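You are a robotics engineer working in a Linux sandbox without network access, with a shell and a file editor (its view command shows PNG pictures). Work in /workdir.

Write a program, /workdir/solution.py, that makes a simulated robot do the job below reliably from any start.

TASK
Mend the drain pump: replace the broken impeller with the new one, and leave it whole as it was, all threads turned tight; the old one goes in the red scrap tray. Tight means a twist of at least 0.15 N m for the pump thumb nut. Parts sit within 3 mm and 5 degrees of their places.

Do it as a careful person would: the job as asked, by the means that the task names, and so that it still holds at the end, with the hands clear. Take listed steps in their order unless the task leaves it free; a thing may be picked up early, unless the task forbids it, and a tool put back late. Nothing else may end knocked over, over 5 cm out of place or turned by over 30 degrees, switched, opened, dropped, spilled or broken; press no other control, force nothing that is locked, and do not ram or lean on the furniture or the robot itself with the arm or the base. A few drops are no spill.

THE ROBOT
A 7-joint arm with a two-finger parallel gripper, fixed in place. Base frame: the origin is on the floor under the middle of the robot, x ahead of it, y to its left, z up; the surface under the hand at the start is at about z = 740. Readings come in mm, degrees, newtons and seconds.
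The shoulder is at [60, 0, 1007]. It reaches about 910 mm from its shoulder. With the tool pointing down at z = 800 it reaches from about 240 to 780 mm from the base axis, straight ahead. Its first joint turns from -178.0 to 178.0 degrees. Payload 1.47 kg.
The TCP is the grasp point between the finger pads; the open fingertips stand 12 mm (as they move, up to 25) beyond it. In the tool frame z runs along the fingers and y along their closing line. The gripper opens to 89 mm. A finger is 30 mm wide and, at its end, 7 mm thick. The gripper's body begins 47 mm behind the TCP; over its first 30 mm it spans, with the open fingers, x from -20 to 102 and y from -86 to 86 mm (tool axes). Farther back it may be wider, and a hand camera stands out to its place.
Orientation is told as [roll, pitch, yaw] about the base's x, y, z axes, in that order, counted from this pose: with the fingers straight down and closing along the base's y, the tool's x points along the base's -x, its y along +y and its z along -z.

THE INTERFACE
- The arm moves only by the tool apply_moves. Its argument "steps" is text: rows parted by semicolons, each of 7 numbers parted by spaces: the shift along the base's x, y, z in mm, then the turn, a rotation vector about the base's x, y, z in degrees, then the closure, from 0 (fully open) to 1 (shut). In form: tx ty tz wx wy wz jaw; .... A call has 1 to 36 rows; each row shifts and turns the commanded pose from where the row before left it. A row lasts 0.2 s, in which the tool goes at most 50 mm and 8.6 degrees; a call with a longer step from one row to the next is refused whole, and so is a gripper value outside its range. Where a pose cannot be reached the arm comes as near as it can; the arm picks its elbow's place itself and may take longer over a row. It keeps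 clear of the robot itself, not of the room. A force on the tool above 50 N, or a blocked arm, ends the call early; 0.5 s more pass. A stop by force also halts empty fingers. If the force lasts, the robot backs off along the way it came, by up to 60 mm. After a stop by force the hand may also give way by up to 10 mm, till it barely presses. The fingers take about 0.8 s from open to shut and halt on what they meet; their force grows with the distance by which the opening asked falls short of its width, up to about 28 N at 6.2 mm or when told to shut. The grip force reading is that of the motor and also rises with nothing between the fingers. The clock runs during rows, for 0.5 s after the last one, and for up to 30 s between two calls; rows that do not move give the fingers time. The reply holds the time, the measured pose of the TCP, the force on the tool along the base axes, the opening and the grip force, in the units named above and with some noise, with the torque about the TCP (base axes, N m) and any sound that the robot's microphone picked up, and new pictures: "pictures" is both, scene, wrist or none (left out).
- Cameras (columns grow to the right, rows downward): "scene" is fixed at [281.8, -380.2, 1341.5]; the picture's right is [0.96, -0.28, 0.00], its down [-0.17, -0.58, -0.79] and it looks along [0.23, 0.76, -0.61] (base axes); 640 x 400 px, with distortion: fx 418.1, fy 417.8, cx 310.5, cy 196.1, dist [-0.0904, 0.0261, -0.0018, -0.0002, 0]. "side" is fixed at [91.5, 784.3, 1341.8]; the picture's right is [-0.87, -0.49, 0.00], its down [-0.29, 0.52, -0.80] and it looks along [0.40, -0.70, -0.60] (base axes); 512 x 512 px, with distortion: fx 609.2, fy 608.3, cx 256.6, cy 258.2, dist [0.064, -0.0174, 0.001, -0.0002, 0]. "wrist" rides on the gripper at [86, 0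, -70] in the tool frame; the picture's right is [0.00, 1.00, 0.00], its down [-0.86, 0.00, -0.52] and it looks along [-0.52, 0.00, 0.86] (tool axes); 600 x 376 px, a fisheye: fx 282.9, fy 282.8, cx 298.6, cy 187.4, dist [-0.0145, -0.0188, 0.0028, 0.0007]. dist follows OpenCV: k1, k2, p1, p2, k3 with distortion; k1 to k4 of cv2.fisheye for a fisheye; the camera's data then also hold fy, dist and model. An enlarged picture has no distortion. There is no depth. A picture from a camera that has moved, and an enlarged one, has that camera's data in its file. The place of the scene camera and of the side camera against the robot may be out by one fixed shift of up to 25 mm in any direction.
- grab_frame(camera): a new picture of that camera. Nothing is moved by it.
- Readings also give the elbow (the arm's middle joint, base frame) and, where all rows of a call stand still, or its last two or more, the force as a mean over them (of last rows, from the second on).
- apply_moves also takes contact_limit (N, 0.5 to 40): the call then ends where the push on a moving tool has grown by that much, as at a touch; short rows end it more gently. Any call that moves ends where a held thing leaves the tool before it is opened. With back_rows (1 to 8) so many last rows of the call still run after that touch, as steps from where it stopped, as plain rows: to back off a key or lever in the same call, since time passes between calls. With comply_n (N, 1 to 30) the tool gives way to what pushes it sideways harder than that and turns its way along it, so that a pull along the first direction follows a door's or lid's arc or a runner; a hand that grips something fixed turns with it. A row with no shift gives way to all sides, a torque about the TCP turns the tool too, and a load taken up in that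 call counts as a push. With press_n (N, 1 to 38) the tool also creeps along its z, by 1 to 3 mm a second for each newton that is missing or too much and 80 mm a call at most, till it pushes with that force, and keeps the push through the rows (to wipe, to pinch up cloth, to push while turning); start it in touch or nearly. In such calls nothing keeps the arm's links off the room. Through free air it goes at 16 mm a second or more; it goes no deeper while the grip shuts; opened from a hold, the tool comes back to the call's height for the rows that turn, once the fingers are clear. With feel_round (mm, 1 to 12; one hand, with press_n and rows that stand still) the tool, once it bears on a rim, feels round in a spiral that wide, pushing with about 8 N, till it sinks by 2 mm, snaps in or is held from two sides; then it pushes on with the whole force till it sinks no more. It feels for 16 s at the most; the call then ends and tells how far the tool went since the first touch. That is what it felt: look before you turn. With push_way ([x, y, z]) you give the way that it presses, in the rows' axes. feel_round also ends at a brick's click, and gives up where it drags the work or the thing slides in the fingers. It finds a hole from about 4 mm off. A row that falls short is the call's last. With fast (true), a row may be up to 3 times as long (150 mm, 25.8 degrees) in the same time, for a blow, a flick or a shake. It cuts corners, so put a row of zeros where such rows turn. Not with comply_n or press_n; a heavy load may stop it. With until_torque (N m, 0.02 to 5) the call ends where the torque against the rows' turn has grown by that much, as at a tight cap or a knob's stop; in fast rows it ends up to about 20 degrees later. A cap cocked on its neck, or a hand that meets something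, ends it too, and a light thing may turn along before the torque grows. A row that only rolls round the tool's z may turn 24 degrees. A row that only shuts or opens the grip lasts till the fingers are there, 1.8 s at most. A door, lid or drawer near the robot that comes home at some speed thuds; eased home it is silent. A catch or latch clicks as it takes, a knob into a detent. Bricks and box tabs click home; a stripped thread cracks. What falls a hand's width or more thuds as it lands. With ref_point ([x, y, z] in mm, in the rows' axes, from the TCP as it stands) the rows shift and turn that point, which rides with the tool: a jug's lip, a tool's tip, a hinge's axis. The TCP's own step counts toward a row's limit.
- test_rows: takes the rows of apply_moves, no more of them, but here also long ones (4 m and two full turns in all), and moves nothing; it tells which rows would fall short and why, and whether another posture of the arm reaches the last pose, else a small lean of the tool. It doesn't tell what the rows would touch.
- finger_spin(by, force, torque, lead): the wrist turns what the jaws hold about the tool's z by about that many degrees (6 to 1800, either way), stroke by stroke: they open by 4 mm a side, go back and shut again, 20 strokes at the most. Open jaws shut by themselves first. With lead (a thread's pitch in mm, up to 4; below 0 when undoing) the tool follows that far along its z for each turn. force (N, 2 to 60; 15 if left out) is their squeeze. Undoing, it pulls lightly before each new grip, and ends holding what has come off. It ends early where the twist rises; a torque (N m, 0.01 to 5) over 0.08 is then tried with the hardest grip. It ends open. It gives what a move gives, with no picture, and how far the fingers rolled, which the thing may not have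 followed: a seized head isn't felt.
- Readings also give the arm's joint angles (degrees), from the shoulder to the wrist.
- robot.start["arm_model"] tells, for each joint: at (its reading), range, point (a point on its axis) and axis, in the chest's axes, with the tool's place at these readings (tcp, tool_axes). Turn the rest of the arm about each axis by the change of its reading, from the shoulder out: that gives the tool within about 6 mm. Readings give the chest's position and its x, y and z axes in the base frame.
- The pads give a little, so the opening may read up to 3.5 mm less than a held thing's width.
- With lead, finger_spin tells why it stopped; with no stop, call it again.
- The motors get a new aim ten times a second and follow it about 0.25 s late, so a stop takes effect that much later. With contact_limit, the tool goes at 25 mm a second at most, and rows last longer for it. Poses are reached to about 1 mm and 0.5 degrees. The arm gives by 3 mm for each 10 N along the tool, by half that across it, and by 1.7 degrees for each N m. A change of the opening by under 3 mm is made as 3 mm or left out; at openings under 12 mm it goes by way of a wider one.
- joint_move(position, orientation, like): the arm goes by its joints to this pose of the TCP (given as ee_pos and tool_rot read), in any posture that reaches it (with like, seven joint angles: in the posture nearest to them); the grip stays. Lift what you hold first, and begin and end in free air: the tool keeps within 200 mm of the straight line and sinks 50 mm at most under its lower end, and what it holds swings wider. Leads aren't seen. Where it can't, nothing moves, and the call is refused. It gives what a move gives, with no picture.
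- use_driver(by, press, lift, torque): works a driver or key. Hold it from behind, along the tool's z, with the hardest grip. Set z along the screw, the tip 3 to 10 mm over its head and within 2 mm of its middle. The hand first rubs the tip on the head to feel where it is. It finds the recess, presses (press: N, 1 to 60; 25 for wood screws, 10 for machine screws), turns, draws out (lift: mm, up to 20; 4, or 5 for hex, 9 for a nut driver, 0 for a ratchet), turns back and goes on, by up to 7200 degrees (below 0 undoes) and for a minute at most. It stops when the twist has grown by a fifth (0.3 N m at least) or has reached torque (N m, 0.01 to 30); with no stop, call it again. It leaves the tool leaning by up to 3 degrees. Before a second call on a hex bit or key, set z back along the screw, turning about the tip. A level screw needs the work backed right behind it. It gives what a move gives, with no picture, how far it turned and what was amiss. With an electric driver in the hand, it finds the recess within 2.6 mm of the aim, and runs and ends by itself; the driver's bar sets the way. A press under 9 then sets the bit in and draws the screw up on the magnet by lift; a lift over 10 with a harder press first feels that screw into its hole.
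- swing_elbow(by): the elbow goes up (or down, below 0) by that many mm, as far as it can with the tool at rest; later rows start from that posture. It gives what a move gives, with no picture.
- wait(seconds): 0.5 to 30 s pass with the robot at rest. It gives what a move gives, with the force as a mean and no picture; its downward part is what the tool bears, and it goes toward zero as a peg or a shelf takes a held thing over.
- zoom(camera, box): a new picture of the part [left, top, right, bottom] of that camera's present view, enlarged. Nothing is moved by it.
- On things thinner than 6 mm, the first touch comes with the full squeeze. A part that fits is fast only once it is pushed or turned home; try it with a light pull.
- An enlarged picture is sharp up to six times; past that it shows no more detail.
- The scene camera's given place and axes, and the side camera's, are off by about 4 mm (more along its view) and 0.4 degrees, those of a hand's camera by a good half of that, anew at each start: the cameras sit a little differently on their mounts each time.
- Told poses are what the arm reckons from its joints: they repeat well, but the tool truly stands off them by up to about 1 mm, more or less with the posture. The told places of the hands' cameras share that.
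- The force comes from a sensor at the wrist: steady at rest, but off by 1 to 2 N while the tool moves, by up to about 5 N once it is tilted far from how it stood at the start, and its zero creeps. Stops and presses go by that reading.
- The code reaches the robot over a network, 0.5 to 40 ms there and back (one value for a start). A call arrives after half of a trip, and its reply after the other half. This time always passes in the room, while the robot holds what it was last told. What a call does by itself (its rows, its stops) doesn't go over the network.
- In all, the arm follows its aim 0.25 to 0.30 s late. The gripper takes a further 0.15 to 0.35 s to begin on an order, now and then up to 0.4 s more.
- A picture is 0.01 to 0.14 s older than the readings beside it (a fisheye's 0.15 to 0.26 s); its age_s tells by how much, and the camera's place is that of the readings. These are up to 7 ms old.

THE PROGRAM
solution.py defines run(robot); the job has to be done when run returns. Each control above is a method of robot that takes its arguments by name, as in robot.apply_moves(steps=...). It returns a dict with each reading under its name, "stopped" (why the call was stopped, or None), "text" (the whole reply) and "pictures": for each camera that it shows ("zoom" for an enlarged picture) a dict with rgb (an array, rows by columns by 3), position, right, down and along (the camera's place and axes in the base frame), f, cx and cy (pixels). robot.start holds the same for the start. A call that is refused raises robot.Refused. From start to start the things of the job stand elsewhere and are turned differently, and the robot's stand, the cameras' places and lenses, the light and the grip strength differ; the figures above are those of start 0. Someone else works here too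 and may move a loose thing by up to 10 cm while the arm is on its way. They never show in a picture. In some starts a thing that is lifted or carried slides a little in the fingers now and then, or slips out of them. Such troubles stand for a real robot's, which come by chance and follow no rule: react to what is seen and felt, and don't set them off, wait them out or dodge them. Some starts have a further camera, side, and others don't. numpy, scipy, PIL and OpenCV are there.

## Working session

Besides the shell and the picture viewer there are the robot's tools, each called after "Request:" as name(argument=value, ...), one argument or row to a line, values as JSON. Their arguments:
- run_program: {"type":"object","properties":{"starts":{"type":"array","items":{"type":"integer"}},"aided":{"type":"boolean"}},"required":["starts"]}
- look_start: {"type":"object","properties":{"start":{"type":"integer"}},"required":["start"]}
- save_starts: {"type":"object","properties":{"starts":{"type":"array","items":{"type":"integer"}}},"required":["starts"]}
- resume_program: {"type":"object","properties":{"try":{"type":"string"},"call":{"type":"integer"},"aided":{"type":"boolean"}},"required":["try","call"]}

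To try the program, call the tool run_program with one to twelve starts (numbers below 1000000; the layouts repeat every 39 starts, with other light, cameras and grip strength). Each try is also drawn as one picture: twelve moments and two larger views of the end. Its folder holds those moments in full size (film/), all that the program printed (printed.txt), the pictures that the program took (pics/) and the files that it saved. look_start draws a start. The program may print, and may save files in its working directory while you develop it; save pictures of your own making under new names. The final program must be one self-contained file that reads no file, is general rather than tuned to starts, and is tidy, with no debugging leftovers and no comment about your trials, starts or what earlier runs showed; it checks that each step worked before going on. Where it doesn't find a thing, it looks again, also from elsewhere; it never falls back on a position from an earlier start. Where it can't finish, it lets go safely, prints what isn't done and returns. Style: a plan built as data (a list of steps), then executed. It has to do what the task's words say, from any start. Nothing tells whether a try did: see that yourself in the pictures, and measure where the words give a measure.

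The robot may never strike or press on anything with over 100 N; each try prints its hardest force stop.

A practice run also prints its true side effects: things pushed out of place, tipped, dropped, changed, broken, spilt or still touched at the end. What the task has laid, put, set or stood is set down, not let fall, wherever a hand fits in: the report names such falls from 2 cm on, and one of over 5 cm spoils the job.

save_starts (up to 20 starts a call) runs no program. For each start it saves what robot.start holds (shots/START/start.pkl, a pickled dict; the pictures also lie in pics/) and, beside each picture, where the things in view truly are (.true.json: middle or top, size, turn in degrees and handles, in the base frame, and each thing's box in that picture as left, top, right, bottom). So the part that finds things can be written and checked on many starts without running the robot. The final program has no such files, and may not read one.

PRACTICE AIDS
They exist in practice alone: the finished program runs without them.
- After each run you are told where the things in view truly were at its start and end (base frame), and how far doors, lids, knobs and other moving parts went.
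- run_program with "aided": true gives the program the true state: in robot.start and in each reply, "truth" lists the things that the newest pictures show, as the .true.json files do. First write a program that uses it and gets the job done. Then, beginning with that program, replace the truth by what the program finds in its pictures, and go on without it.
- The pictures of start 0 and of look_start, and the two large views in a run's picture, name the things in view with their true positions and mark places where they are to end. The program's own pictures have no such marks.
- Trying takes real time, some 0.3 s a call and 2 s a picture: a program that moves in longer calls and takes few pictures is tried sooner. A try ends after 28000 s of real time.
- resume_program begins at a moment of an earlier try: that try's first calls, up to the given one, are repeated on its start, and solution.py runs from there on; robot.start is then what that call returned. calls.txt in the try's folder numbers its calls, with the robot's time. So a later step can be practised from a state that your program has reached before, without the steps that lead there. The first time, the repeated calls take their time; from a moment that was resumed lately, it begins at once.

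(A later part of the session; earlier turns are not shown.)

View /workdir/view/scene_0.jpg

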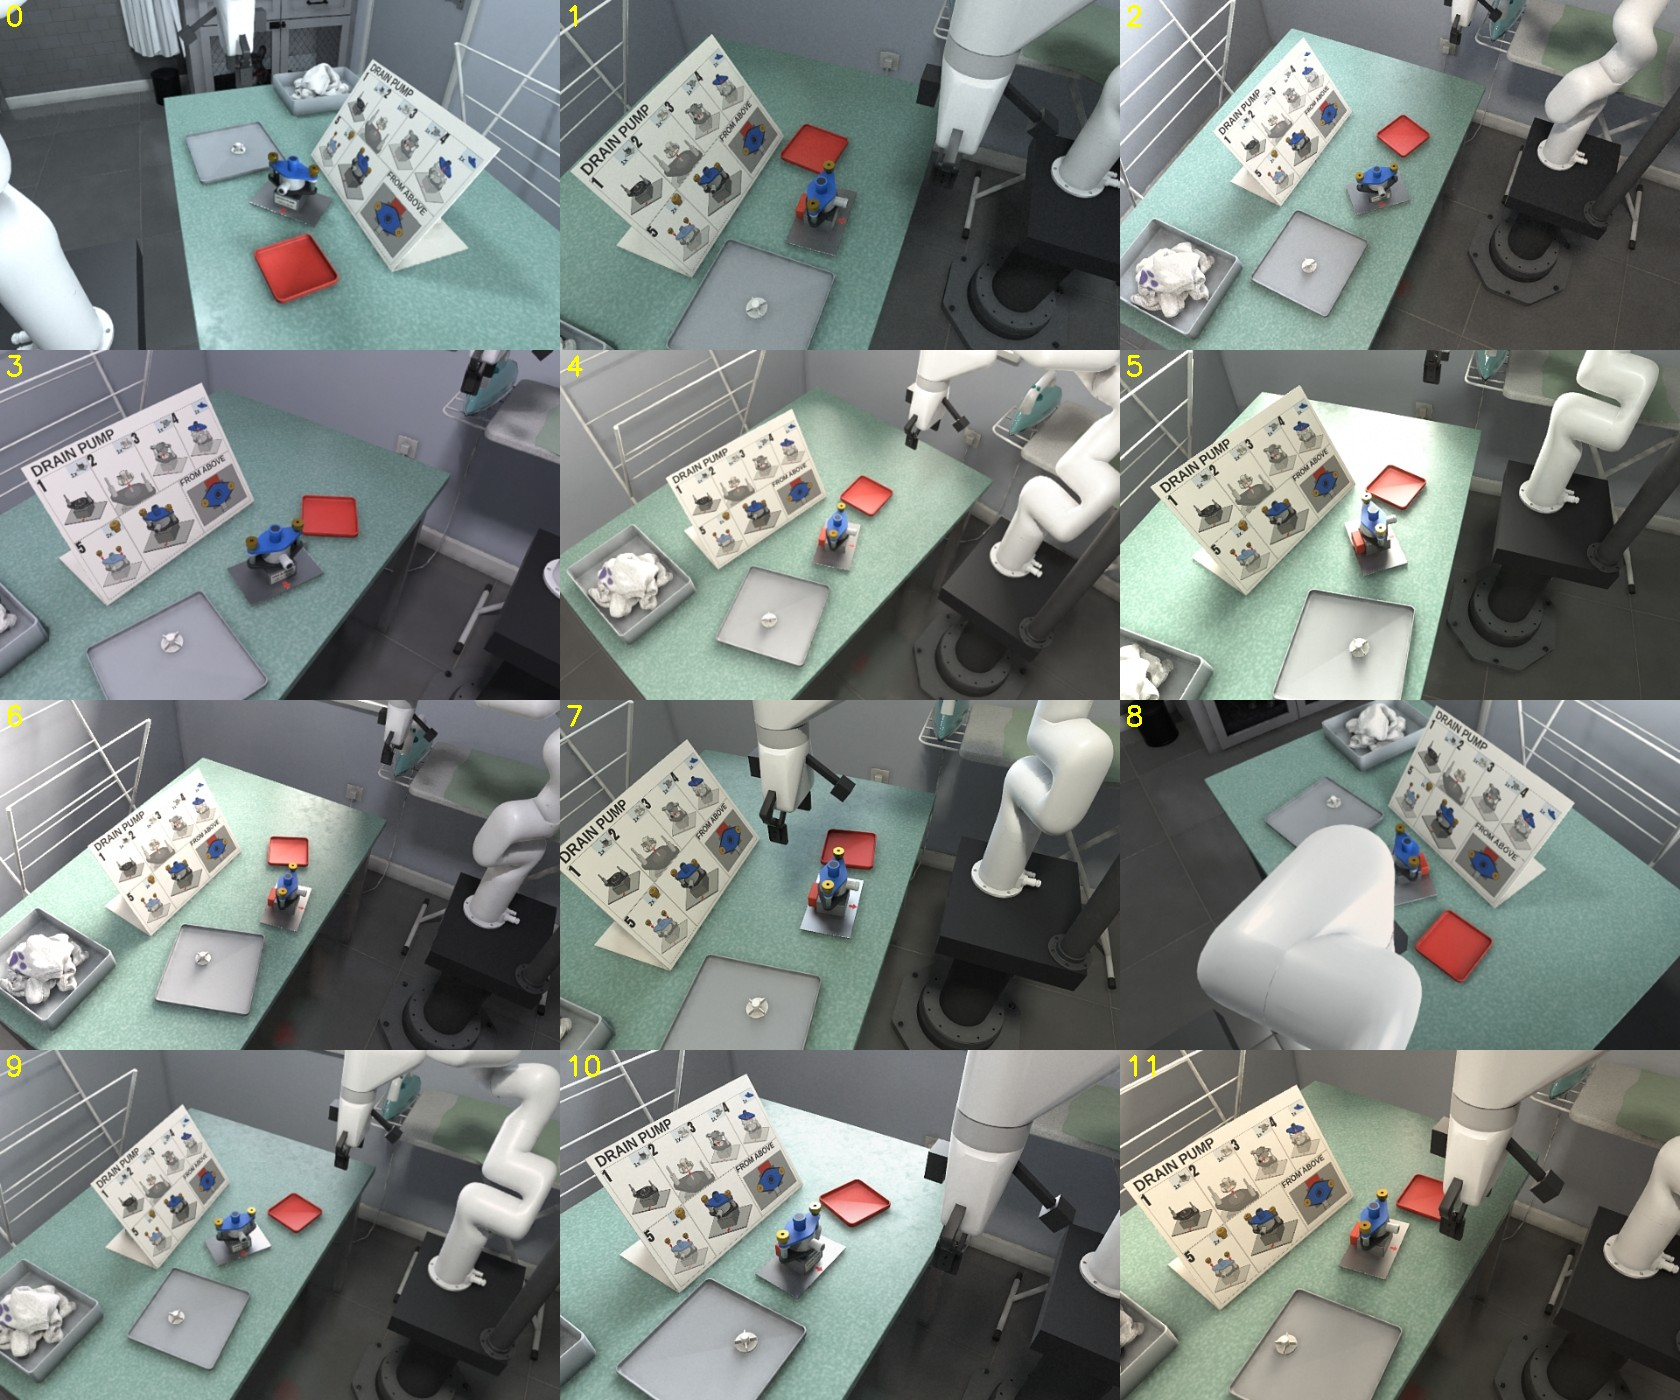

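```bash
cd /workdir; mkdir -p dev; cat > dev/base.py <<'E'
import numpy as np, cv2, pickle, json
from scipy.spatial.transform import Rotation as Rot
R0 = np.diag([-1., 1., -1.])
def rot_of(r): return Rot.from_euler('xyz', r, degrees=True)
class Arm:
    def __init__(s, robot):
        s.r = robot; s.last = robot.start
        s.p = np.array(robot.start['ee_pos'], float); s.R = rot_of(robot.start['tool_rot']); s.jaw = 0.0
        s.n = 0
    def sync(s):
        s.p = np.array(s.last['ee_pos'], float); s.R = rot_of(s.last['tool_rot'])
    def go(s, p=None, rpy=None, jaw=None, step=40., astep=8., hold=0, **kw):
        p = s.p if p is None else np.array(p, float)
        R = s.R if rpy is None else rot_of(rpy)
        if jaw is not None: s.jaw = jaw
        d = p - s.p; w = np.degrees((R * s.R.inv()).as_rotvec())
        n = max(1, int(np.ceil(max(np.linalg.norm(d) / step, np.linalg.norm(w) / astep))))
        rows = [list(d / n) + list(w / n) + [s.jaw]] * n + [[0] * 6 + [s.jaw]] * hold
        for i in range(0, len(rows), 36):
            s.last = s.r.apply_moves(steps='; '.join(' '.join('%.4f' % v for v in r) for r in rows[i:i + 36]), **kw)
            if s.last['stopped']: break
        s.p, s.R = p, R
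        if s.last['stopped']: s.sync()
        s.log('go')
        return s.last
    def log(s, tag):
        l = s.last
        print(tag, 't', l['time'], 'p', l['ee_pos'], 'r', l['tool_rot'], 'F', l['contact_force'], 'T', l['wrist_torque'], 'op', l['opening'], l['finger_force'], 'stop', l['stopped'])
    def save(s, name, rep, cam):
        pic = rep['pictures'][cam]
        cv2.imwrite(name + '.png', pic['rgb'][:, :, ::-1])
        pickle.dump(pic, open(name + '.pkl', 'wb'))
        return pic
    def shot(s, name, cam='wrist'):
        return s.save(name, s.r.grab_frame(camera=cam), cam)
    def zoom(s, name, cam, box):
        return s.save(name, s.r.zoom(camera=cam, box=[int(v) for v in box]), 'zoom')
def project(pic, P):
    P = np.atleast_2d(np.array(P, float)) - pic['position']
    x, y, z = P @ pic['right'], P @ pic['down'], P @ pic['along']
    m = pic.get('model'); k = pic.get('dist')
    if m == 'fisheye':
        r = np.hypot(x, y); t = np.arctan2(r, z)
        td = t * (1 + k[0] * t**2 + k[1] * t**4 + k[2] * t**6 + k[3] * t**8)
        u, v = x * td / np.maximum(r, 1e-9), y * td / np.maximum(r, 1e-9)
    else:
        u, v = x / z, y / z
        if m == 'radial':
            r2 = u * u + v * v; g = 1 + k[0] * r2 + k[1] * r2**2 + k[4] * r2**3
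            u, v = u * g + 2 * k[2] * u * v + k[3] * (r2 + 2 * u * u), v * g + k[2] * (r2 + 2 * v * v) + 2 * k[3] * u * v
    return np.stack([pic['f'] * u + pic['cx'], pic.get('fy', pic['f']) * v + pic['cy']], -1)
def box_at(pic, P, half):
    u, v = project(pic, P)[0]
    h, w = pic['rgb'].shape[:2]
    return [max(0,u - half*1.6), max(0,v - half), min(w,u + half*1.6), min(h,v + half)]
E
cat dev/base.py - > solution.py <<'E'
def run(robot):
    a = Arm(robot)
    print(robot.start.get('truth'))
    a.go([430, 200, 1060], [0, 0, 0])
    a.go([430, 200, 1040], [0, -25, 0])
    p = a.shot('leaf')
    a.zoom('leaf_z', 'wrist', [130, 60, 470, 300])
    r = robot.zoom(camera='scene', box=[355, 68, 571, 312]); print(r['text']); print({k:(v if k!='rgb' else v.shape) for k,v in r['pictures']['zoom'].items()})
    a.zoom('leaf_s1', 'scene', [380, 68, 500, 190])
    a.zoom('leaf_s2', 'scene', [450, 110, 571, 230])
    a.zoom('pump_s', 'scene', [280, 165, 390, 265])
    a.zoom('pump_side', 'side', [140, 205, 260, 360])
    a.go([500, 233, 950], [0, 0, 0])
    p = a.shot('top')
    a.zoom('top_z', 'wrist', box_at(p, [523, 233, 830], 100))
    a.go([449, 479, 950], [0, 0, 0])
    a.go([449, 479, 810], [0, 0, 0])
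    p = a.shot('imp')
    a.zoom('imp_z', 'wrist', box_at(p, [449, 479, 755], 50))
    a.zoom('imp_side', 'side', [90, 415, 160, 480])
E
```

```text
(no output)
```

Request:
run_program(
  starts=[0],
  aided=true,
)

```text
start 0: the program ran to its end; ended at 10 s after 17 calls; force stops 0; side effects: none; picture: runs/003_start0/film.png
truly, at the start (base frame, mm): pump motor middle [523.0, 233.0, 797.0], turned -46.0 degrees; pump housing middle [514.0, 224.0, 818.0], turned -46.0 degrees; pump cover middle [523.0, 233.0, 851.0], turned -46.0 degrees; new impeller middle [449.0, 479.0, 755.0], turned 124.0 degrees; pump thumb nut middle [488.0, 269.0, 850.0], turned -46.0 degrees; pump thumb nut middle [558.0, 197.0, 850.0], turned -46.0 degrees; red scrap tray top [466.0, 45.0, 744.0], turned -84.0 degrees; parts tray middle [435.0, 483.0, 747.0], turned -86.0 degrees; leaflet middle [737.0, 191.0, 873.0], turned -89.0 degrees; red scrap tray middle [466.0, 45.0, 747.0], turned -84.0 degrees
truly, at the end (base frame, mm): pump motor middle [523.0, 233.0, 797.0], turned -46.0 degrees; pump housing middle [514.0, 224.0, 818.0], turned -46.0 degrees; pump cover middle [523.0, 233.0, 851.0], turned -46.0 degrees; new impeller middle [449.0, 479.0, 755.0], turned 124.0 degrees; pump thumb nut middle [488.0, 269.0, 850.0], turned -46.0 degrees; pump thumb nut middle [558.0, 197.0, 850.0], turned -46.0 degrees; red scrap tray top [466.0, 45.0, 744.0], turned -84.0 degrees; parts tray middle [435.0, 483.0, 747.0], turned -86.0 degrees; leaflet middle [737.0, 191.0, 873.0], turned -89.0 degrees; red scrap tray middle [466.0, 45.0, 747.0], turned -84.0 degrees; white t-shirt middle [814.0, 744.0, 779.0], its own corners (two of the hem, then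 the upper outer ends) [[693.0, 752.0, 747.0], [841.0, 733.0, 746.0], [820.0, 801.0, 746.0], [777.0, 768.0, 751.0]], the middle of its top edge [772.0, 770.0, 771.0], 18% lying open; small grey basket middle [810.0, 740.0, 770.0], turned 0.0 degrees
[{'name': 'pump motor', 'centre': [523.0, 233.0, 797.0], 'size': [170.0, 110.0, 115.0], 'yaw': -46.0, 'tilt': 0, 'foot_top_z': [740.0, 855.0]}, {'name': 'pump housing', 'centre': [514.0, 224.0, 818.0], 'size': [118.0, 83.0, 32.0], 'yaw': -46.0, 'tilt': 0, 'foot_top_z': [802.0, 834.0]}, {'name': 'pump cover', 'centre': [523.0, 233.0, 851.0], 'size': [120.0, 58.0, 34.0], 'yaw': -46.0, 'tilt': 0, 'foot_top_z': [834.0, 868.0]}, {'name': 'new impeller', 'centre': [449.0, 479.0, 755.0], 'size': [40.0, 40.0, 23.0], 'yaw': 124.0, 'tilt': 0, 'foot_top_z': [744.0, 767.0]}, {'name': 'pump thumb nut', 'centre': [488.0, 269.0, 850.0], 'size': [24.0, 24.0, 21.0], 'yaw': -46.0, 'tilt': 0, 'foot_top_z': [840.0, 861.0]}, {'name': 'pump thumb nut', 'centre': [558.0, 197.0, 850.0], 'size': [24.0, 24.0, 21.0], 'yaw': -46.0, 'tilt': 0, 'foot_top_z': [840.0, 861.0]}, {'name': 'red scrap tray', 'top': [466.0, 45.0, 744.0], 'size': [124.0, 124.0], 'yaw': -84.0}, {'name': 'parts tray', 'centre': [435.0, 483.0, 747.0], 'size': [240.0, 240.0, 14.0], 'yaw': -86.0, 'tilt': 0, 'foot_top_z': [740.0, 754.0]}, {'name': 'leaflet', 'centre': [737.0, 191.0, 873.0], 'size': [420.0, 193.0, 265.0], 'yaw': -89.0, 'tilt': 0, 'foot_top_z': [740.0, 1005.0]}, {'name': 'red scrap tray', 'centre': [466.0, 45.0, 747.0], 'size': [130.0, 130.0, 14.0], 'yaw': -84.0, 'tilt': 0, 'foot_top_z': [740.0, 754.0]}]
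go t 1.2 p [429.1, 199.6, 1059.7] r [0.1, 0.0, 0.0] F [0.0, -0.2, 0.3] T [0.03, 0.0, -0.01] op 88.8 0.0 stop None
go t 2.6 p [429.9, 200.1, 1039.3] r [0.2, -24.9, -0.2] F [0.1, 0.0, 0.2] T [0.01, 0.03, 0.01] op 88.8 0.0 stop None
1.56 times; it has an f, cx and cy of its own
{'position': array([ 281.8, -380.2, 1341.5]), 'right': array([ 0.9588, -0.2841,  0.    ]), 'down': array([-0.1727, -0.5827, -0.7941]), 'along': array([ 0.2256,  0.7614, -0.6078]), 'f': 652.6, 'cx': 81.8, 'cy': 207.5, 'age_s': 0.041, 'rgb': (397, 640, 3)}
go t 4.4 p [500.2, 233.5, 950.8] r [0.2, -0.1, 0.0] F [-0.2, 0.0, 0.7] T [0.0, -0.01, -0.01] op 88.8 0.0 stop None
go t 7.4 p [449.3, 477.6, 950.0] r [0.1, 0.1, 0.0] F [0.0, -0.2, 0.0] T [0.03, 0.0, 0.0] op 88.8 0.0 stop None
go t 9.6 p [448.8, 478.9, 810.2] r [0.1, 0.0, 0.0] F [0.1, 0.0, 0.2] T [0.0, 0.02, 0.0] op 88.8 0.0 stop None
```

```bash
cd /workdir; ls -R runs/003_start0; cat runs/003_start0/calls.txt
```

```text
runs/003_start0:
calls.txt
film
film.png
imp.pkl
imp.png
imp_side.pkl
imp_side.png
imp_z.pkl
imp_z.png
leaf.pkl
leaf.png
leaf_s1.pkl
leaf_s1.png
leaf_s2.pkl
leaf_s2.png
leaf_z.pkl
leaf_z.png
pics
printed.txt
pump_s.pkl
pump_s.png
pump_side.pkl
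pump_side.png
solution.py
top.pkl
top.png
top_z.pkl
top_z.png

runs/003_start0/film:
00_0s.png
01_0s.png
02_0s.png
03_7s.png
04_7s.png
05_7s.png
06_7s.png
07_7s.png
08_7s.png
09_10s.png
10_10s.png
11_10s.png

runs/003_start0/pics:
000_scene.json
000_scene.png
000_side.json
000_side.png
000_wrist.json
000_wrist.png
003_wrist.json
003_wrist.png
004_zoom.json
004_zoom.png
005_zoom.json
005_zoom.png
006_zoom.json
006_zoom.png
007_zoom.json
007_zoom.png
008_zoom.json
008_zoom.png
009_zoom.json
009_zoom.png
011_wrist.json
011_wrist.png
012_zoom.json
012_zoom.png
016_wrist.json
016_wrist.png
017_zoom.json
017_zoom.png
018_zoom.json
018_zoom.png
1 1.2 s apply_moves
2 2.6 s apply_moves
3 2.6 s grab_frame
4 2.7 s zoom
5 2.8 s zoom
6 2.8 s zoom
7 2.9 s zoom
8 3.0 s zoom
9 3.0 s zoom
10 4.4 s apply_moves
11 4.5 s grab_frame
12 4.5 s zoom
13 7.4 s apply_moves
14 9.6 s apply_moves
15 9.6 s grab_frame
16 9.7 s zoom
17 9.8 s zoom
```

View /workdir/runs/003_start0/leaf_z.png

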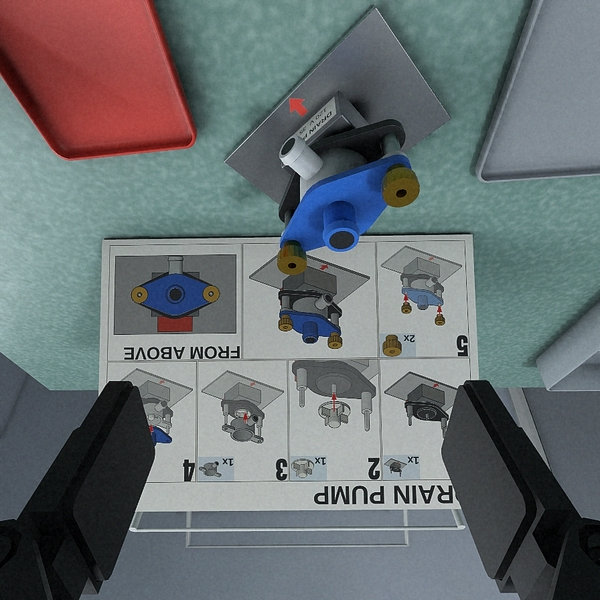

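View /workdir/runs/003_start0/top_z.png

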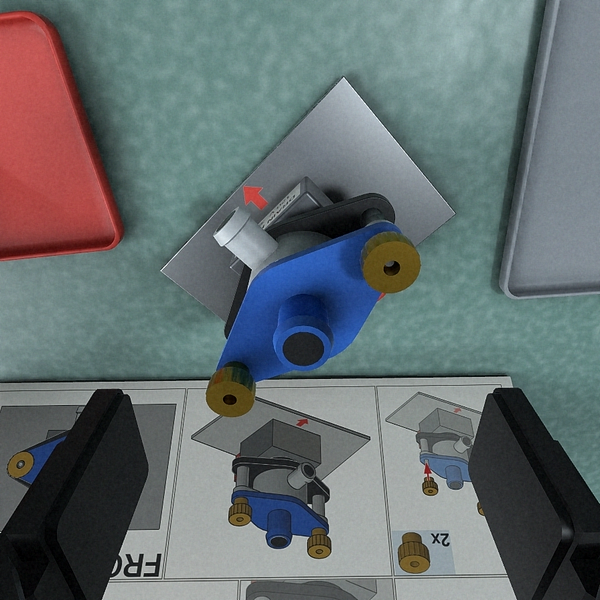

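View /workdir/runs/003_start0/pump_s.png

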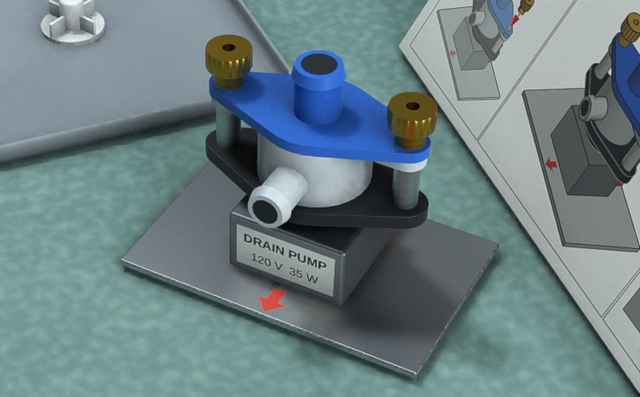

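View /workdir/runs/003_start0/imp_z.png

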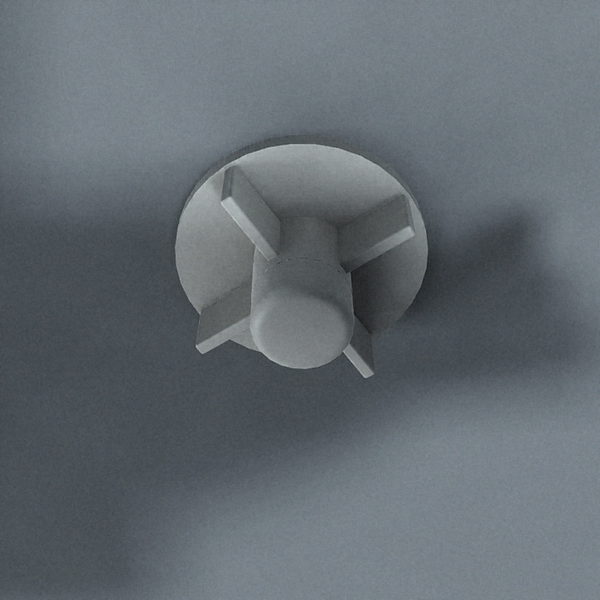

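View /workdir/runs/003_start0/pump_side.png

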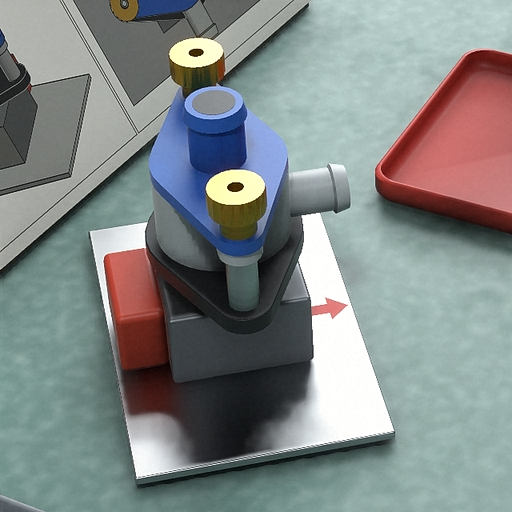

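```bash
cd /workdir; cat dev/base.py - > solution.py <<'E'
def run(robot):
    a = Arm(robot)
    a.go([430, 200, 1060], [0, 0, 0])
    a.go([540, 200, 1020], [0, -15, 0])
    p = a.shot('leaf')
    r = a.zoom('leaf_z', 'wrist', [130, 20, 470, 360])
    # panel centres on the leaning card
    for name,(y,s) in dict(p1=(350,.66),p2=(245,.66),p3=(140,.66),p4=(35,.66),p5=(350,.22),p6=(215,.22),p7=(60,.22)).items():
        P = np.array([640+s*180, y, 740+s*265])
        a.go([P[0]-150, y, P[2]+130], [0, -12, 0])
        p = a.shot('w'+name)
        u,v = project(p,P)[0]
        a.zoom(name,'wrist',[u-85,max(0,v-85),u+85,min(376,v+85)])
E
```

```text
(no output)
```

Request:
run_program(
  starts=[0],
)

```text
start 0: the program ran to its end; ended at 17 s after 25 calls; force stops 0; side effects: none; picture: runs/004_start0/film.png
truly, at the start (base frame, mm): pump motor middle [523.0, 233.0, 797.0], turned -46.0 degrees; pump housing middle [514.0, 224.0, 818.0], turned -46.0 degrees; pump cover middle [523.0, 233.0, 851.0], turned -46.0 degrees; new impeller middle [449.0, 479.0, 755.0], turned 124.0 degrees; pump thumb nut middle [488.0, 269.0, 850.0], turned -46.0 degrees; pump thumb nut middle [558.0, 197.0, 850.0], turned -46.0 degrees; red scrap tray top [466.0, 45.0, 744.0], turned -84.0 degrees; parts tray middle [435.0, 483.0, 747.0], turned -86.0 degrees; leaflet middle [737.0, 191.0, 873.0], turned -89.0 degrees; red scrap tray middle [466.0, 45.0, 747.0], turned -84.0 degrees
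truly, at the end (base frame, mm): pump motor middle [523.0, 233.0, 797.0], turned -46.0 degrees; pump housing middle [514.0, 224.0, 818.0], turned -46.0 degrees; pump cover middle [523.0, 233.0, 851.0], turned -46.0 degrees; new impeller middle [449.0, 479.0, 755.0], turned 124.0 degrees; pump thumb nut middle [488.0, 269.0, 850.0], turned -46.0 degrees; pump thumb nut middle [558.0, 197.0, 850.0], turned -46.0 degrees; red scrap tray top [466.0, 45.0, 744.0], turned -84.0 degrees; red scrap tray middle [466.0, 45.0, 747.0], turned -84.0 degrees; leaflet middle [737.0, 191.0, 873.0], turned -89.0 degrees
go t 1.2 p [429.1, 199.6, 1059.7] r [0.1, 0.0, 0.0] F [0.0, -0.2, 0.3] T [0.03, 0.0, -0.01] op 88.8 0.0 stop None
go t 2.4 p [540.2, 199.5, 1020.1] r [0.0, -14.6, -0.1] F [0.1, 0.1, 0.3] T [-0.01, 0.02, 0.01] op 88.8 0.0 stop None
go t 4.2 p [608.9, 350.3, 1045.8] r [0.1, -12.1, -0.1] F [0.3, 0.2, 0.2] T [-0.01, 0.03, 0.0] op 88.8 0.0 stop None
go t 5.5 p [608.5, 245.4, 1045.2] r [0.3, -12.2, -0.1] F [-0.2, 0.2, 0.1] T [-0.02, -0.01, 0.01] op 88.8 0.0 stop None
go t 7.6 p [609.2, 140.6, 1044.9] r [0.2, -12.1, -0.1] F [0.0, 0.2, 0.1] T [-0.02, 0.01, 0.0] op 88.8 0.0 stop None
go t 9.3 p [609.2, 35.0, 1044.6] r [0.2, -12.1, -0.1] F [0.2, -0.4, 0.1] T [0.05, 0.02, 0.01] op 88.8 0.1 stop None
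go t 12.6 p [530.5, 349.4, 928.2] r [0.0, -11.9, 0.0] F [0.1, 0.1, 0.1] T [-0.01, 0.02, 0.01] op 88.8 0.0 stop None
go t 14.1 p [529.6, 214.4, 928.2] r [0.1, -12.0, 0.1] F [-0.1, 0.0, 0.2] T [0.0, 0.0, 0.01] op 88.8 0.1 stop None
go t 16.5 p [529.8, 61.0, 928.2] r [0.0, -11.9, 0.0] F [0.0, 0.0, 0.2] T [0.01, 0.01, 0.01] op 88.8 0.1 stop None
```

```bash
cd /workdir; cat > dev/mont.py <<'E'
import sys, cv2, numpy as np
# mont.py out cols size [rot] files...
out, cols, size = sys.argv[1], int(sys.argv[2]), int(sys.argv[3])
fs = sys.argv[4:]; rot = False
if fs[0]=='rot': rot=True; fs=fs[1:]
ims=[]
for f in fs:
    im=cv2.imread(f)
    if im is None: continue
    if rot: im=im[::-1,::-1]
    s=size/max(im.shape[:2]); im=cv2.resize(im,None,fx=s,fy=s,interpolation=cv2.INTER_AREA if s<1 else cv2.INTER_CUBIC)
    lab='/'.join(f.split('/')[-2:])[:-4]
    cv2.putText(im,lab,(4,14),0,0.45,(0,255,255),1)
    ims.append(im)
H=max(i.shape[0] for i in ims); W=max(i.shape[1] for i in ims)
ims=[cv2.copyMakeBorder(i,0,H-i.shape[0],0,W-i.shape[1],0) for i in ims]
while len(ims)%cols: ims.append(np.zeros_like(ims[0]))
cv2.imwrite(out,np.vstack([np.hstack(ims[i:i+cols]) for i in range(0,len(ims),cols)]),[1,92])
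E
d=runs/004_start0; python3 dev/mont.py view/m.jpg 3 560 rot $d/p1.png $d/p2.png $d/p3.png $d/p4.png $d/p5.png $d/p6.png
```

```text
(no output)
```

View /workdir/view/m.jpg

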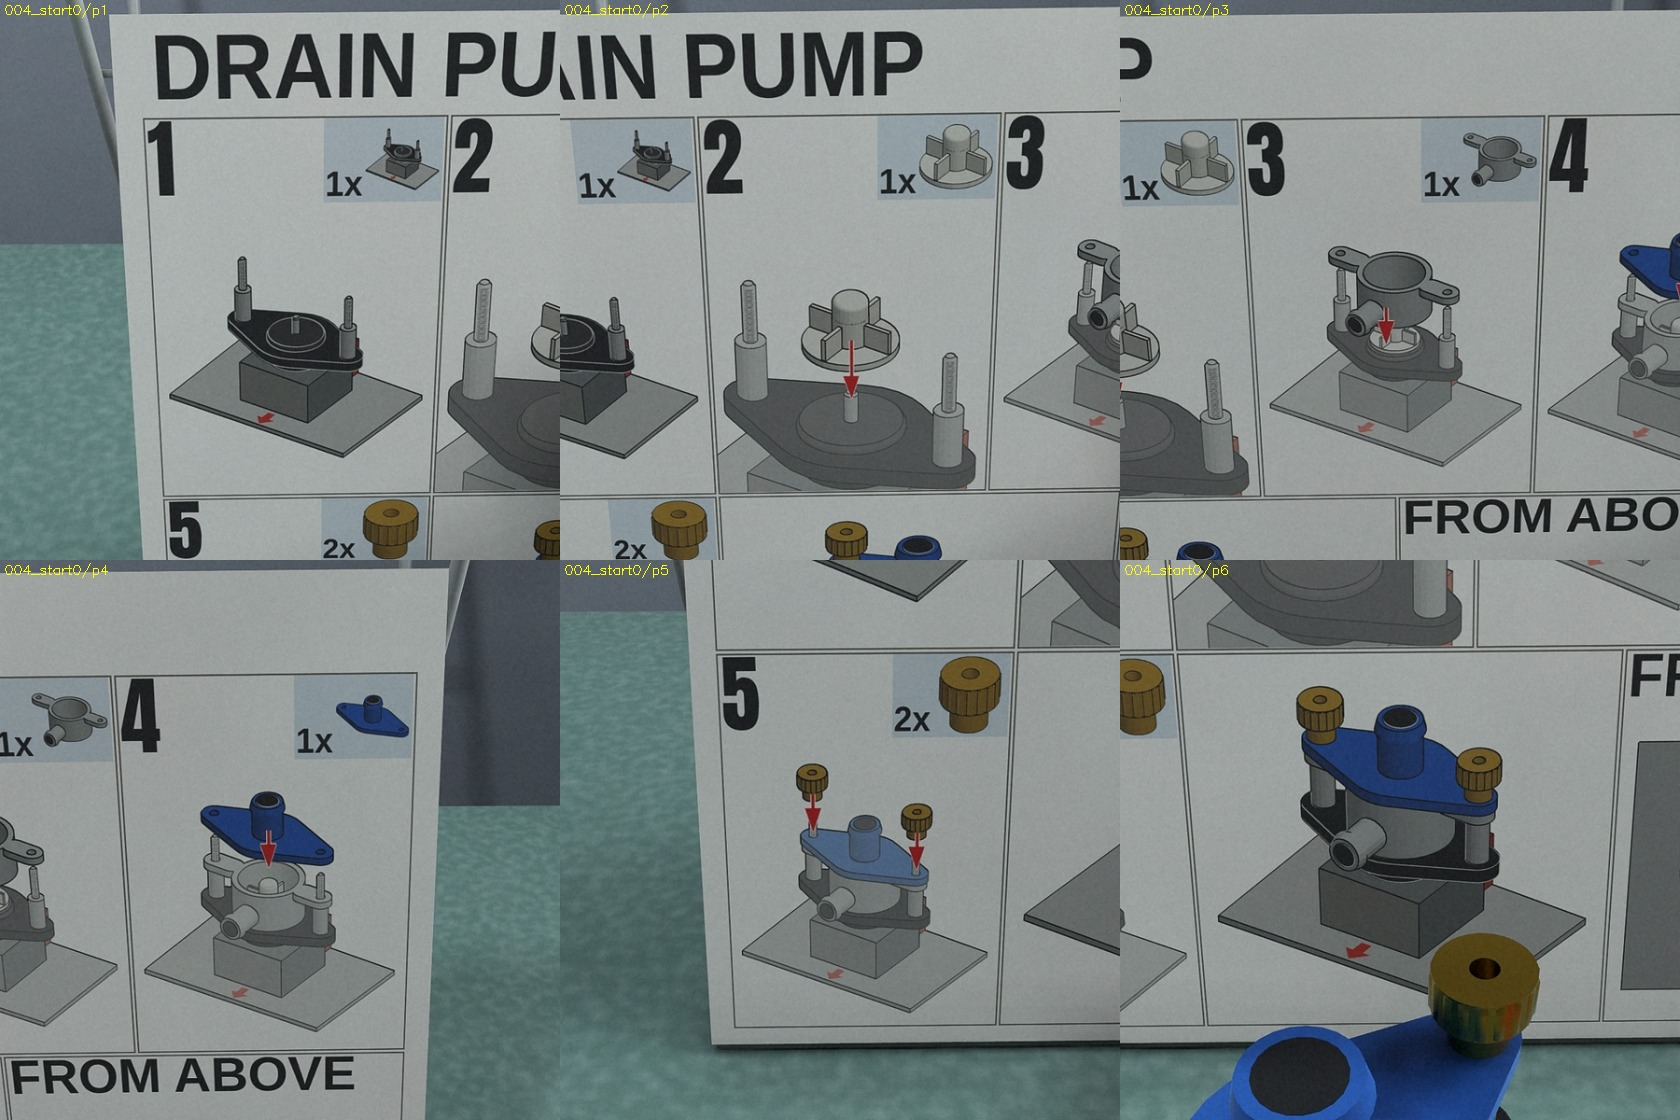

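```bash
cd /workdir; cat dev/base.py - > solution.py <<'E'
def run(robot):
    a = Arm(robot)
    a.go([380, 200, 950], [0, 0, 0])
    a.go([380, 200, 775], [0, 0, 0])
    for j in (0, .3, .5, .6, .7, .8, .9, 1):
        a.go([380, 200, 775], jaw=j, hold=4)
        r = a.go([380, 200, 745], step=2, contact_limit=3)
        print(r['text'])
        a.go([380, 200, 775])
    a.go([380, 200, 950], jaw=0.5)
    a.go([488, 269, 900], [0,0,-46+90], jaw=0.5)
    p = a.shot('n1')
    a.zoom('n1z', 'wrist', box_at(p, [488, 269, 861], 50))
    print(a.last['text'])
E
```

```text
(no output)
```

Request:
run_program(
  starts=[0],
)

```text
start 0: the program ran to its end; ended at 49 s after 30 calls; force stops 0; side effects: none; picture: runs/005_start0/film.png
truly, at the start (base frame, mm): pump motor middle [523.0, 233.0, 797.0], turned -46.0 degrees; pump housing middle [514.0, 224.0, 818.0], turned -46.0 degrees; pump cover middle [523.0, 233.0, 851.0], turned -46.0 degrees; new impeller middle [449.0, 479.0, 755.0], turned 124.0 degrees; pump thumb nut middle [488.0, 269.0, 850.0], turned -46.0 degrees; pump thumb nut middle [558.0, 197.0, 850.0], turned -46.0 degrees; red scrap tray top [466.0, 45.0, 744.0], turned -84.0 degrees; parts tray middle [435.0, 483.0, 747.0], turned -86.0 degrees; leaflet middle [737.0, 191.0, 873.0], turned -89.0 degrees; red scrap tray middle [466.0, 45.0, 747.0], turned -84.0 degrees
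truly, at the end (base frame, mm): pump motor middle [523.0, 233.0, 797.0], turned -46.0 degrees; pump housing middle [514.0, 224.0, 818.0], turned -46.0 degrees; pump cover middle [523.0, 233.0, 851.0], turned -46.0 degrees; new impeller middle [449.0, 479.0, 755.0], turned 124.0 degrees; pump thumb nut middle [488.0, 269.0, 850.0], turned -46.0 degrees; pump thumb nut middle [558.0, 197.0, 850.0], turned -46.0 degrees; red scrap tray top [466.0, 45.0, 744.0], turned -84.0 degrees; leaflet middle [737.0, 191.0, 873.0], turned -89.0 degrees; parts tray middle [435.0, 483.0, 747.0], turned -86.0 degrees; red scrap tray middle [466.0, 45.0, 747.0], turned -84.0 degrees
row 7: the force on the tool changed by as much as was asked; the commanded pose now lies on the row's line, as far along as the tool got
time: 37.6
ee_pos: [379.3, 199.0, 764.9]
tool_rot: [0.0, -0.1, 0.0]
contact_force: [-0.2, 0.0, 0.8]
wrist_torque: [0.0, 0.03, 0.0]
opening: 8.1
finger_force: 0.1
joint angles: [32.2, 7.0, -0.3, 148.6, 0.0, 24.4, -148.1]
elbow: [134.1, 46.9, 1290.9]
joints allow a turn about the tool's z of: [360.0, -30.0]
chest position: [-0.1, -0.0, 1006.8]
chest axes: [[1.0, 0.0, 0.0], [0.0, 1.0, 0.0], [0.0, 0.0, 1.0]]
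stopped in row 7: the force on the tool changed by as much as was asked; the commanded pose now lies on the row's line, as far along as the tool got
go t 38.5 p [380.3, 200.5, 774.9] r [0.0, -0.2, 0.0] F [-0.1, -0.1, 0.2] T [0.02, -0.01, 0.0] op 8.1 0.0 stop None
go t 40.2 p [380.2, 200.5, 775.1] r [0.0, -0.2, 0.0] F [0.0, -0.1, 0.0] T [0.03, 0.01, 0.01] op 0.0 22.8 stop None
go t 42.3 p [380.3, 200.4, 764.5] r [0.0, -0.1, 0.0] F [0.0, 0.0, 0.6] T [0.0, 0.03, 0.01] op 0.0 22.6 stop stopped in row 7: the force on the tool changed by as much as was asked; the commanded pose now lies on the row's line, as far along as the tool got
time: 42.3
ee_pos: [380.3, 200.4, 764.5]
tool_rot: [0.0, -0.1, 0.0]
contact_force: [0.0, 0.0, 0.6]
wrist_torque: [0.0, 0.03, 0.01]
opening: 0.0
finger_force: 22.6
joint angles: [32.1, 7.3, 0.0, 148.3, -0.1, 24.3, -147.9]
elbow: [135.9, 47.9, 1290.9]
joints allow a turn about the tool's z of: [360.0, -30.0]
chest position: [-0.1, -0.0, 1006.8]
chest axes: [[1.0, 0.0, 0.0], [0.0, 1.0, 0.0], [0.0, 0.0, 1.0]]
stopped in row 7: the force on the tool changed by as much as was asked; the commanded pose now lies on the row's line, as far along as the tool got
go t 43.1 p [379.9, 200.3, 774.4] r [0.0, -0.2, 0.0] F [-0.1, 0.0, 0.1] T [0.02, 0.01, 0.0] op 0.0 22.7 stop None
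go t 44.9 p [379.6, 200.0, 949.9] r [0.0, 0.0, 0.0] F [-0.1, 0.1, -0.2] T [0.0, -0.01, 0.0] op 44.3 0.1 stop None
go t 48.5 p [488.3, 268.8, 899.8] r [0.0, 0.3, 43.9] F [0.4, -0.2, 0.2] T [0.02, 0.05, 0.0] op 44.3 0.1 stop None
time: 48.5
ee_pos: [488.3, 268.8, 899.8]
tool_rot: [0.0, 0.3, 43.9]
contact_force: [0.4, -0.2, 0.2]
wrist_torque: [0.02, 0.05, 0.0]
opening: 44.3
finger_force: 0.1
joint angles: [143.7, -63.8, -85.4, 109.5, -63.7, 85.7, -150.7]
elbow: [301.0, -112.1, 1139.9]
joints allow a turn about the tool's z of: [360.0, -30.0]
chest position: [-0.1, -0.0, 1006.8]
chest axes: [[1.0, 0.0, 0.0], [0.0, 1.0, 0.0], [0.0, 0.0, 1.0]]
```

```bash
cd /workdir; grep -E "^go|joint angles" runs/005_start0/printed.txt | cut -c1-170
```

```text
go t 1.6 p [379.9, 199.6, 950.2] r [0.0, 0.0, -0.1] F [0.2, -0.1, 0.2] T [0.02, 0.03, -0.01] op 88.8 0.0 stop None
go t 3.3 p [380.0, 199.9, 775.2] r [-0.1, 0.1, 0.0] F [0.1, -0.1, 0.5] T [0.02, 0.01, 0.0] op 88.8 0.0 stop None
go t 4.9 p [380.1, 199.9, 775.4] r [0.0, 0.0, 0.0] F [0.0, 0.0, 0.1] T [0.02, 0.0, 0.01] op 88.8 0.1 stop None
go t 8.3 p [380.5, 200.1, 752.0] r [0.0, 0.0, -0.1] F [0.1, -0.1, 0.4] T [0.03, 0.0, 0.0] op 88.8 0.1 stop stopped in row 14: the force on the tool changed by as much as 
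joint angles: [33.8, 9.7, -1.7, 148.2, 0.8, 22.2, -148.5]
go t 9.1 p [378.9, 199.3, 775.2] r [0.0, 0.0, 0.0] F [0.1, 0.1, 0.2] T [-0.01, 0.02, 0.0] op 88.8 0.1 stop None
go t 11.3 p [379.4, 199.5, 775.5] r [0.0, 0.0, 0.0] F [0.0, 0.2, 0.0] T [-0.03, 0.0, 0.0] op 62.1 0.0 stop None
go t 13.8 p [380.0, 200.1, 760.7] r [0.0, 0.0, 0.0] F [0.1, 0.0, 0.4] T [-0.01, 0.01, 0.01] op 62.1 0.1 stop stopped in row 10: the force on the tool changed by as much a
joint angles: [33.5, 8.0, -1.4, 148.3, 0.4, 23.7, -148.3]
go t 14.6 p [379.3, 199.5, 775.1] r [0.0, 0.0, 0.0] F [0.0, 0.1, 0.0] T [0.0, 0.0, 0.01] op 62.1 0.1 stop None
go t 16.6 p [379.4, 199.6, 775.2] r [0.0, 0.0, 0.0] F [0.1, 0.1, 0.0] T [-0.01, 0.01, 0.01] op 44.0 0.1 stop None
go t 18.7 p [379.7, 199.5, 763.7] r [0.0, 0.0, 0.0] F [0.3, 0.1, 0.7] T [-0.01, 0.05, 0.0] op 44.0 0.1 stop stopped in row 8: the force on the tool changed by as much as 
joint angles: [33.2, 7.3, -1.1, 148.4, 0.3, 24.2, -148.2]
go t 19.5 p [379.5, 200.6, 775.1] r [0.0, -0.1, 0.0] F [0.1, 0.1, -0.1] T [-0.02, 0.01, -0.01] op 44.0 0.2 stop None
go t 21.5 p [379.4, 199.8, 775.0] r [0.0, -0.1, 0.0] F [0.0, 0.1, 0.1] T [-0.01, 0.01, -0.01] op 35.9 0.1 stop None
go t 23.4 p [379.8, 200.6, 764.4] r [0.0, 0.0, 0.0] F [0.1, 0.2, 0.8] T [-0.02, 0.03, 0.0] op 35.9 0.0 stop stopped in row 7: the force on the tool changed by as much as 
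joint angles: [33.0, 7.3, -0.9, 148.3, 0.2, 24.4, -148.0]
go t 24.2 p [380.3, 199.8, 775.3] r [0.0, -0.1, 0.0] F [0.1, 0.1, 0.1] T [0.0, 0.01, 0.01] op 35.9 0.2 stop None
go t 26.2 p [379.9, 199.6, 775.0] r [0.0, -0.1, 0.0] F [0.1, 0.0, 0.2] T [0.01, 0.03, 0.01] op 26.7 0.0 stop None
go t 28.2 p [379.9, 200.1, 764.9] r [0.0, 0.0, 0.0] F [-0.2, 0.0, 1.0] T [-0.02, 0.01, 0.01] op 26.7 0.2 stop stopped in row 7: the force on the tool changed by as much a
joint angles: [32.7, 7.1, -0.7, 148.3, 0.1, 24.5, -148.1]
go t 29.0 p [379.6, 199.8, 774.8] r [0.0, -0.1, 0.0] F [0.1, 0.0, 0.1] T [0.0, 0.03, 0.0] op 26.7 0.1 stop None
go t 31.0 p [379.6, 199.9, 774.8] r [0.0, -0.1, 0.0] F [0.1, -0.1, 0.1] T [0.02, 0.03, 0.01] op 18.1 0.0 stop None
go t 32.9 p [380.5, 199.9, 765.2] r [0.0, -0.1, 0.0] F [0.1, 0.0, 0.6] T [0.0, 0.01, 0.01] op 18.1 0.0 stop stopped in row 7: the force on the tool changed by as much as 
joint angles: [32.5, 7.2, -0.5, 148.3, 0.0, 24.5, -148.1]
go t 33.7 p [379.0, 199.2, 774.8] r [0.0, -0.1, 0.1] F [0.3, 0.1, 0.5] T [0.0, 0.04, 0.01] op 18.1 0.1 stop None
go t 35.7 p [379.5, 200.0, 775.1] r [0.0, -0.1, 0.0] F [0.0, 0.2, 0.1] T [-0.02, 0.0, 0.01] op 8.1 0.1 stop None
go t 37.6 p [379.3, 199.0, 764.9] r [0.0, -0.1, 0.0] F [-0.2, 0.0, 0.8] T [0.0, 0.03, 0.0] op 8.1 0.1 stop stopped in row 7: the force on the tool changed by as much as w
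joint angles: [32.2, 7.0, -0.3, 148.6, 0.0, 24.4, -148.1]
go t 38.5 p [380.3, 200.5, 774.9] r [0.0, -0.2, 0.0] F [-0.1, -0.1, 0.2] T [0.02, -0.01, 0.0] op 8.1 0.0 stop None
go t 40.2 p [380.2, 200.5, 775.1] r [0.0, -0.2, 0.0] F [0.0, -0.1, 0.0] T [0.03, 0.01, 0.01] op 0.0 22.8 stop None
go t 42.3 p [380.3, 200.4, 764.5] r [0.0, -0.1, 0.0] F [0.0, 0.0, 0.6] T [0.0, 0.03, 0.01] op 0.0 22.6 stop stopped in row 7: the force on the tool changed by as much as 
joint angles: [32.1, 7.3, 0.0, 148.3, -0.1, 24.3, -147.9]
go t 43.1 p [379.9, 200.3, 774.4] r [0.0, -0.2, 0.0] F [-0.1, 0.0, 0.1] T [0.02, 0.01, 0.0] op 0.0 22.7 stop None
go t 44.9 p [379.6, 200.0, 949.9] r [0.0, 0.0, 0.0] F [-0.1, 0.1, -0.2] T [0.0, -0.01, 0.0] op 44.3 0.1 stop None
go t 48.5 p [488.3, 268.8, 899.8] r [0.0, 0.3, 43.9] F [0.4, -0.2, 0.2] T [0.02, 0.05, 0.0] op 44.3 0.1 stop None
joint angles: [143.7, -63.8, -85.4, 109.5, -63.7, 85.7, -150.7]
```

View /workdir/runs/005_start0/film.png

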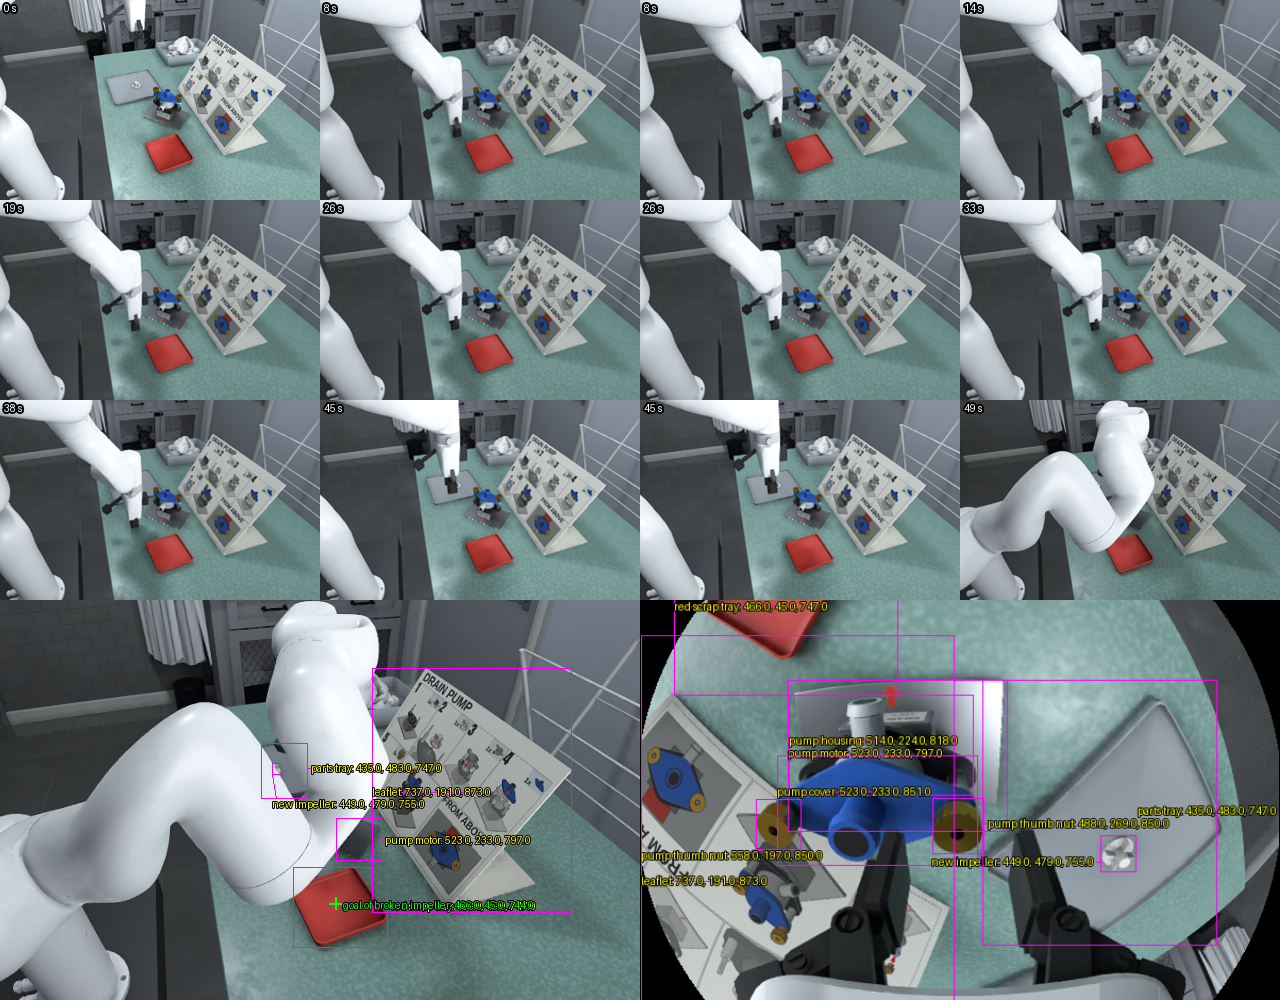

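```bash
cd /workdir; cat dev/base.py - > solution.py <<'E'
def run(robot):
    a = Arm(robot)
    a.go([488, 269, 1000], [0,0,-46], jaw=0.55)
    a.go([488, 269, 900])
    p = a.shot('n1')
    a.zoom('n1z', 'wrist', box_at(p, [488, 269, 861], 50))
    a.go([488, 269, 873], step=5, contact_limit=5, hold=2)
    p = a.shot('n2')
    a.zoom('n2z', 'wrist', box_at(p, [488, 269, 861], 50))
    a.zoom('n2s', 'side', [150, 205, 240, 300])
    a.go(jaw=1, hold=3)
    print(a.last['text'])
    a.zoom('n3z', 'wrist', box_at(p, [488, 269, 861], 50))
    for i in range(4):
        a.last = robot.finger_spin(by=-1080, lead=-1.0, force=25, torque=1.0)
        print(a.last['text'])
        print([(k,v) for k,v in a.last.items() if k not in ('text','pictures')][-8:])
        a.zoom('sp%d'%i, 'side', [150, 205, 240, 300])
        if a.last['opening'] < 25: break
E
```

```text
(no output)
```

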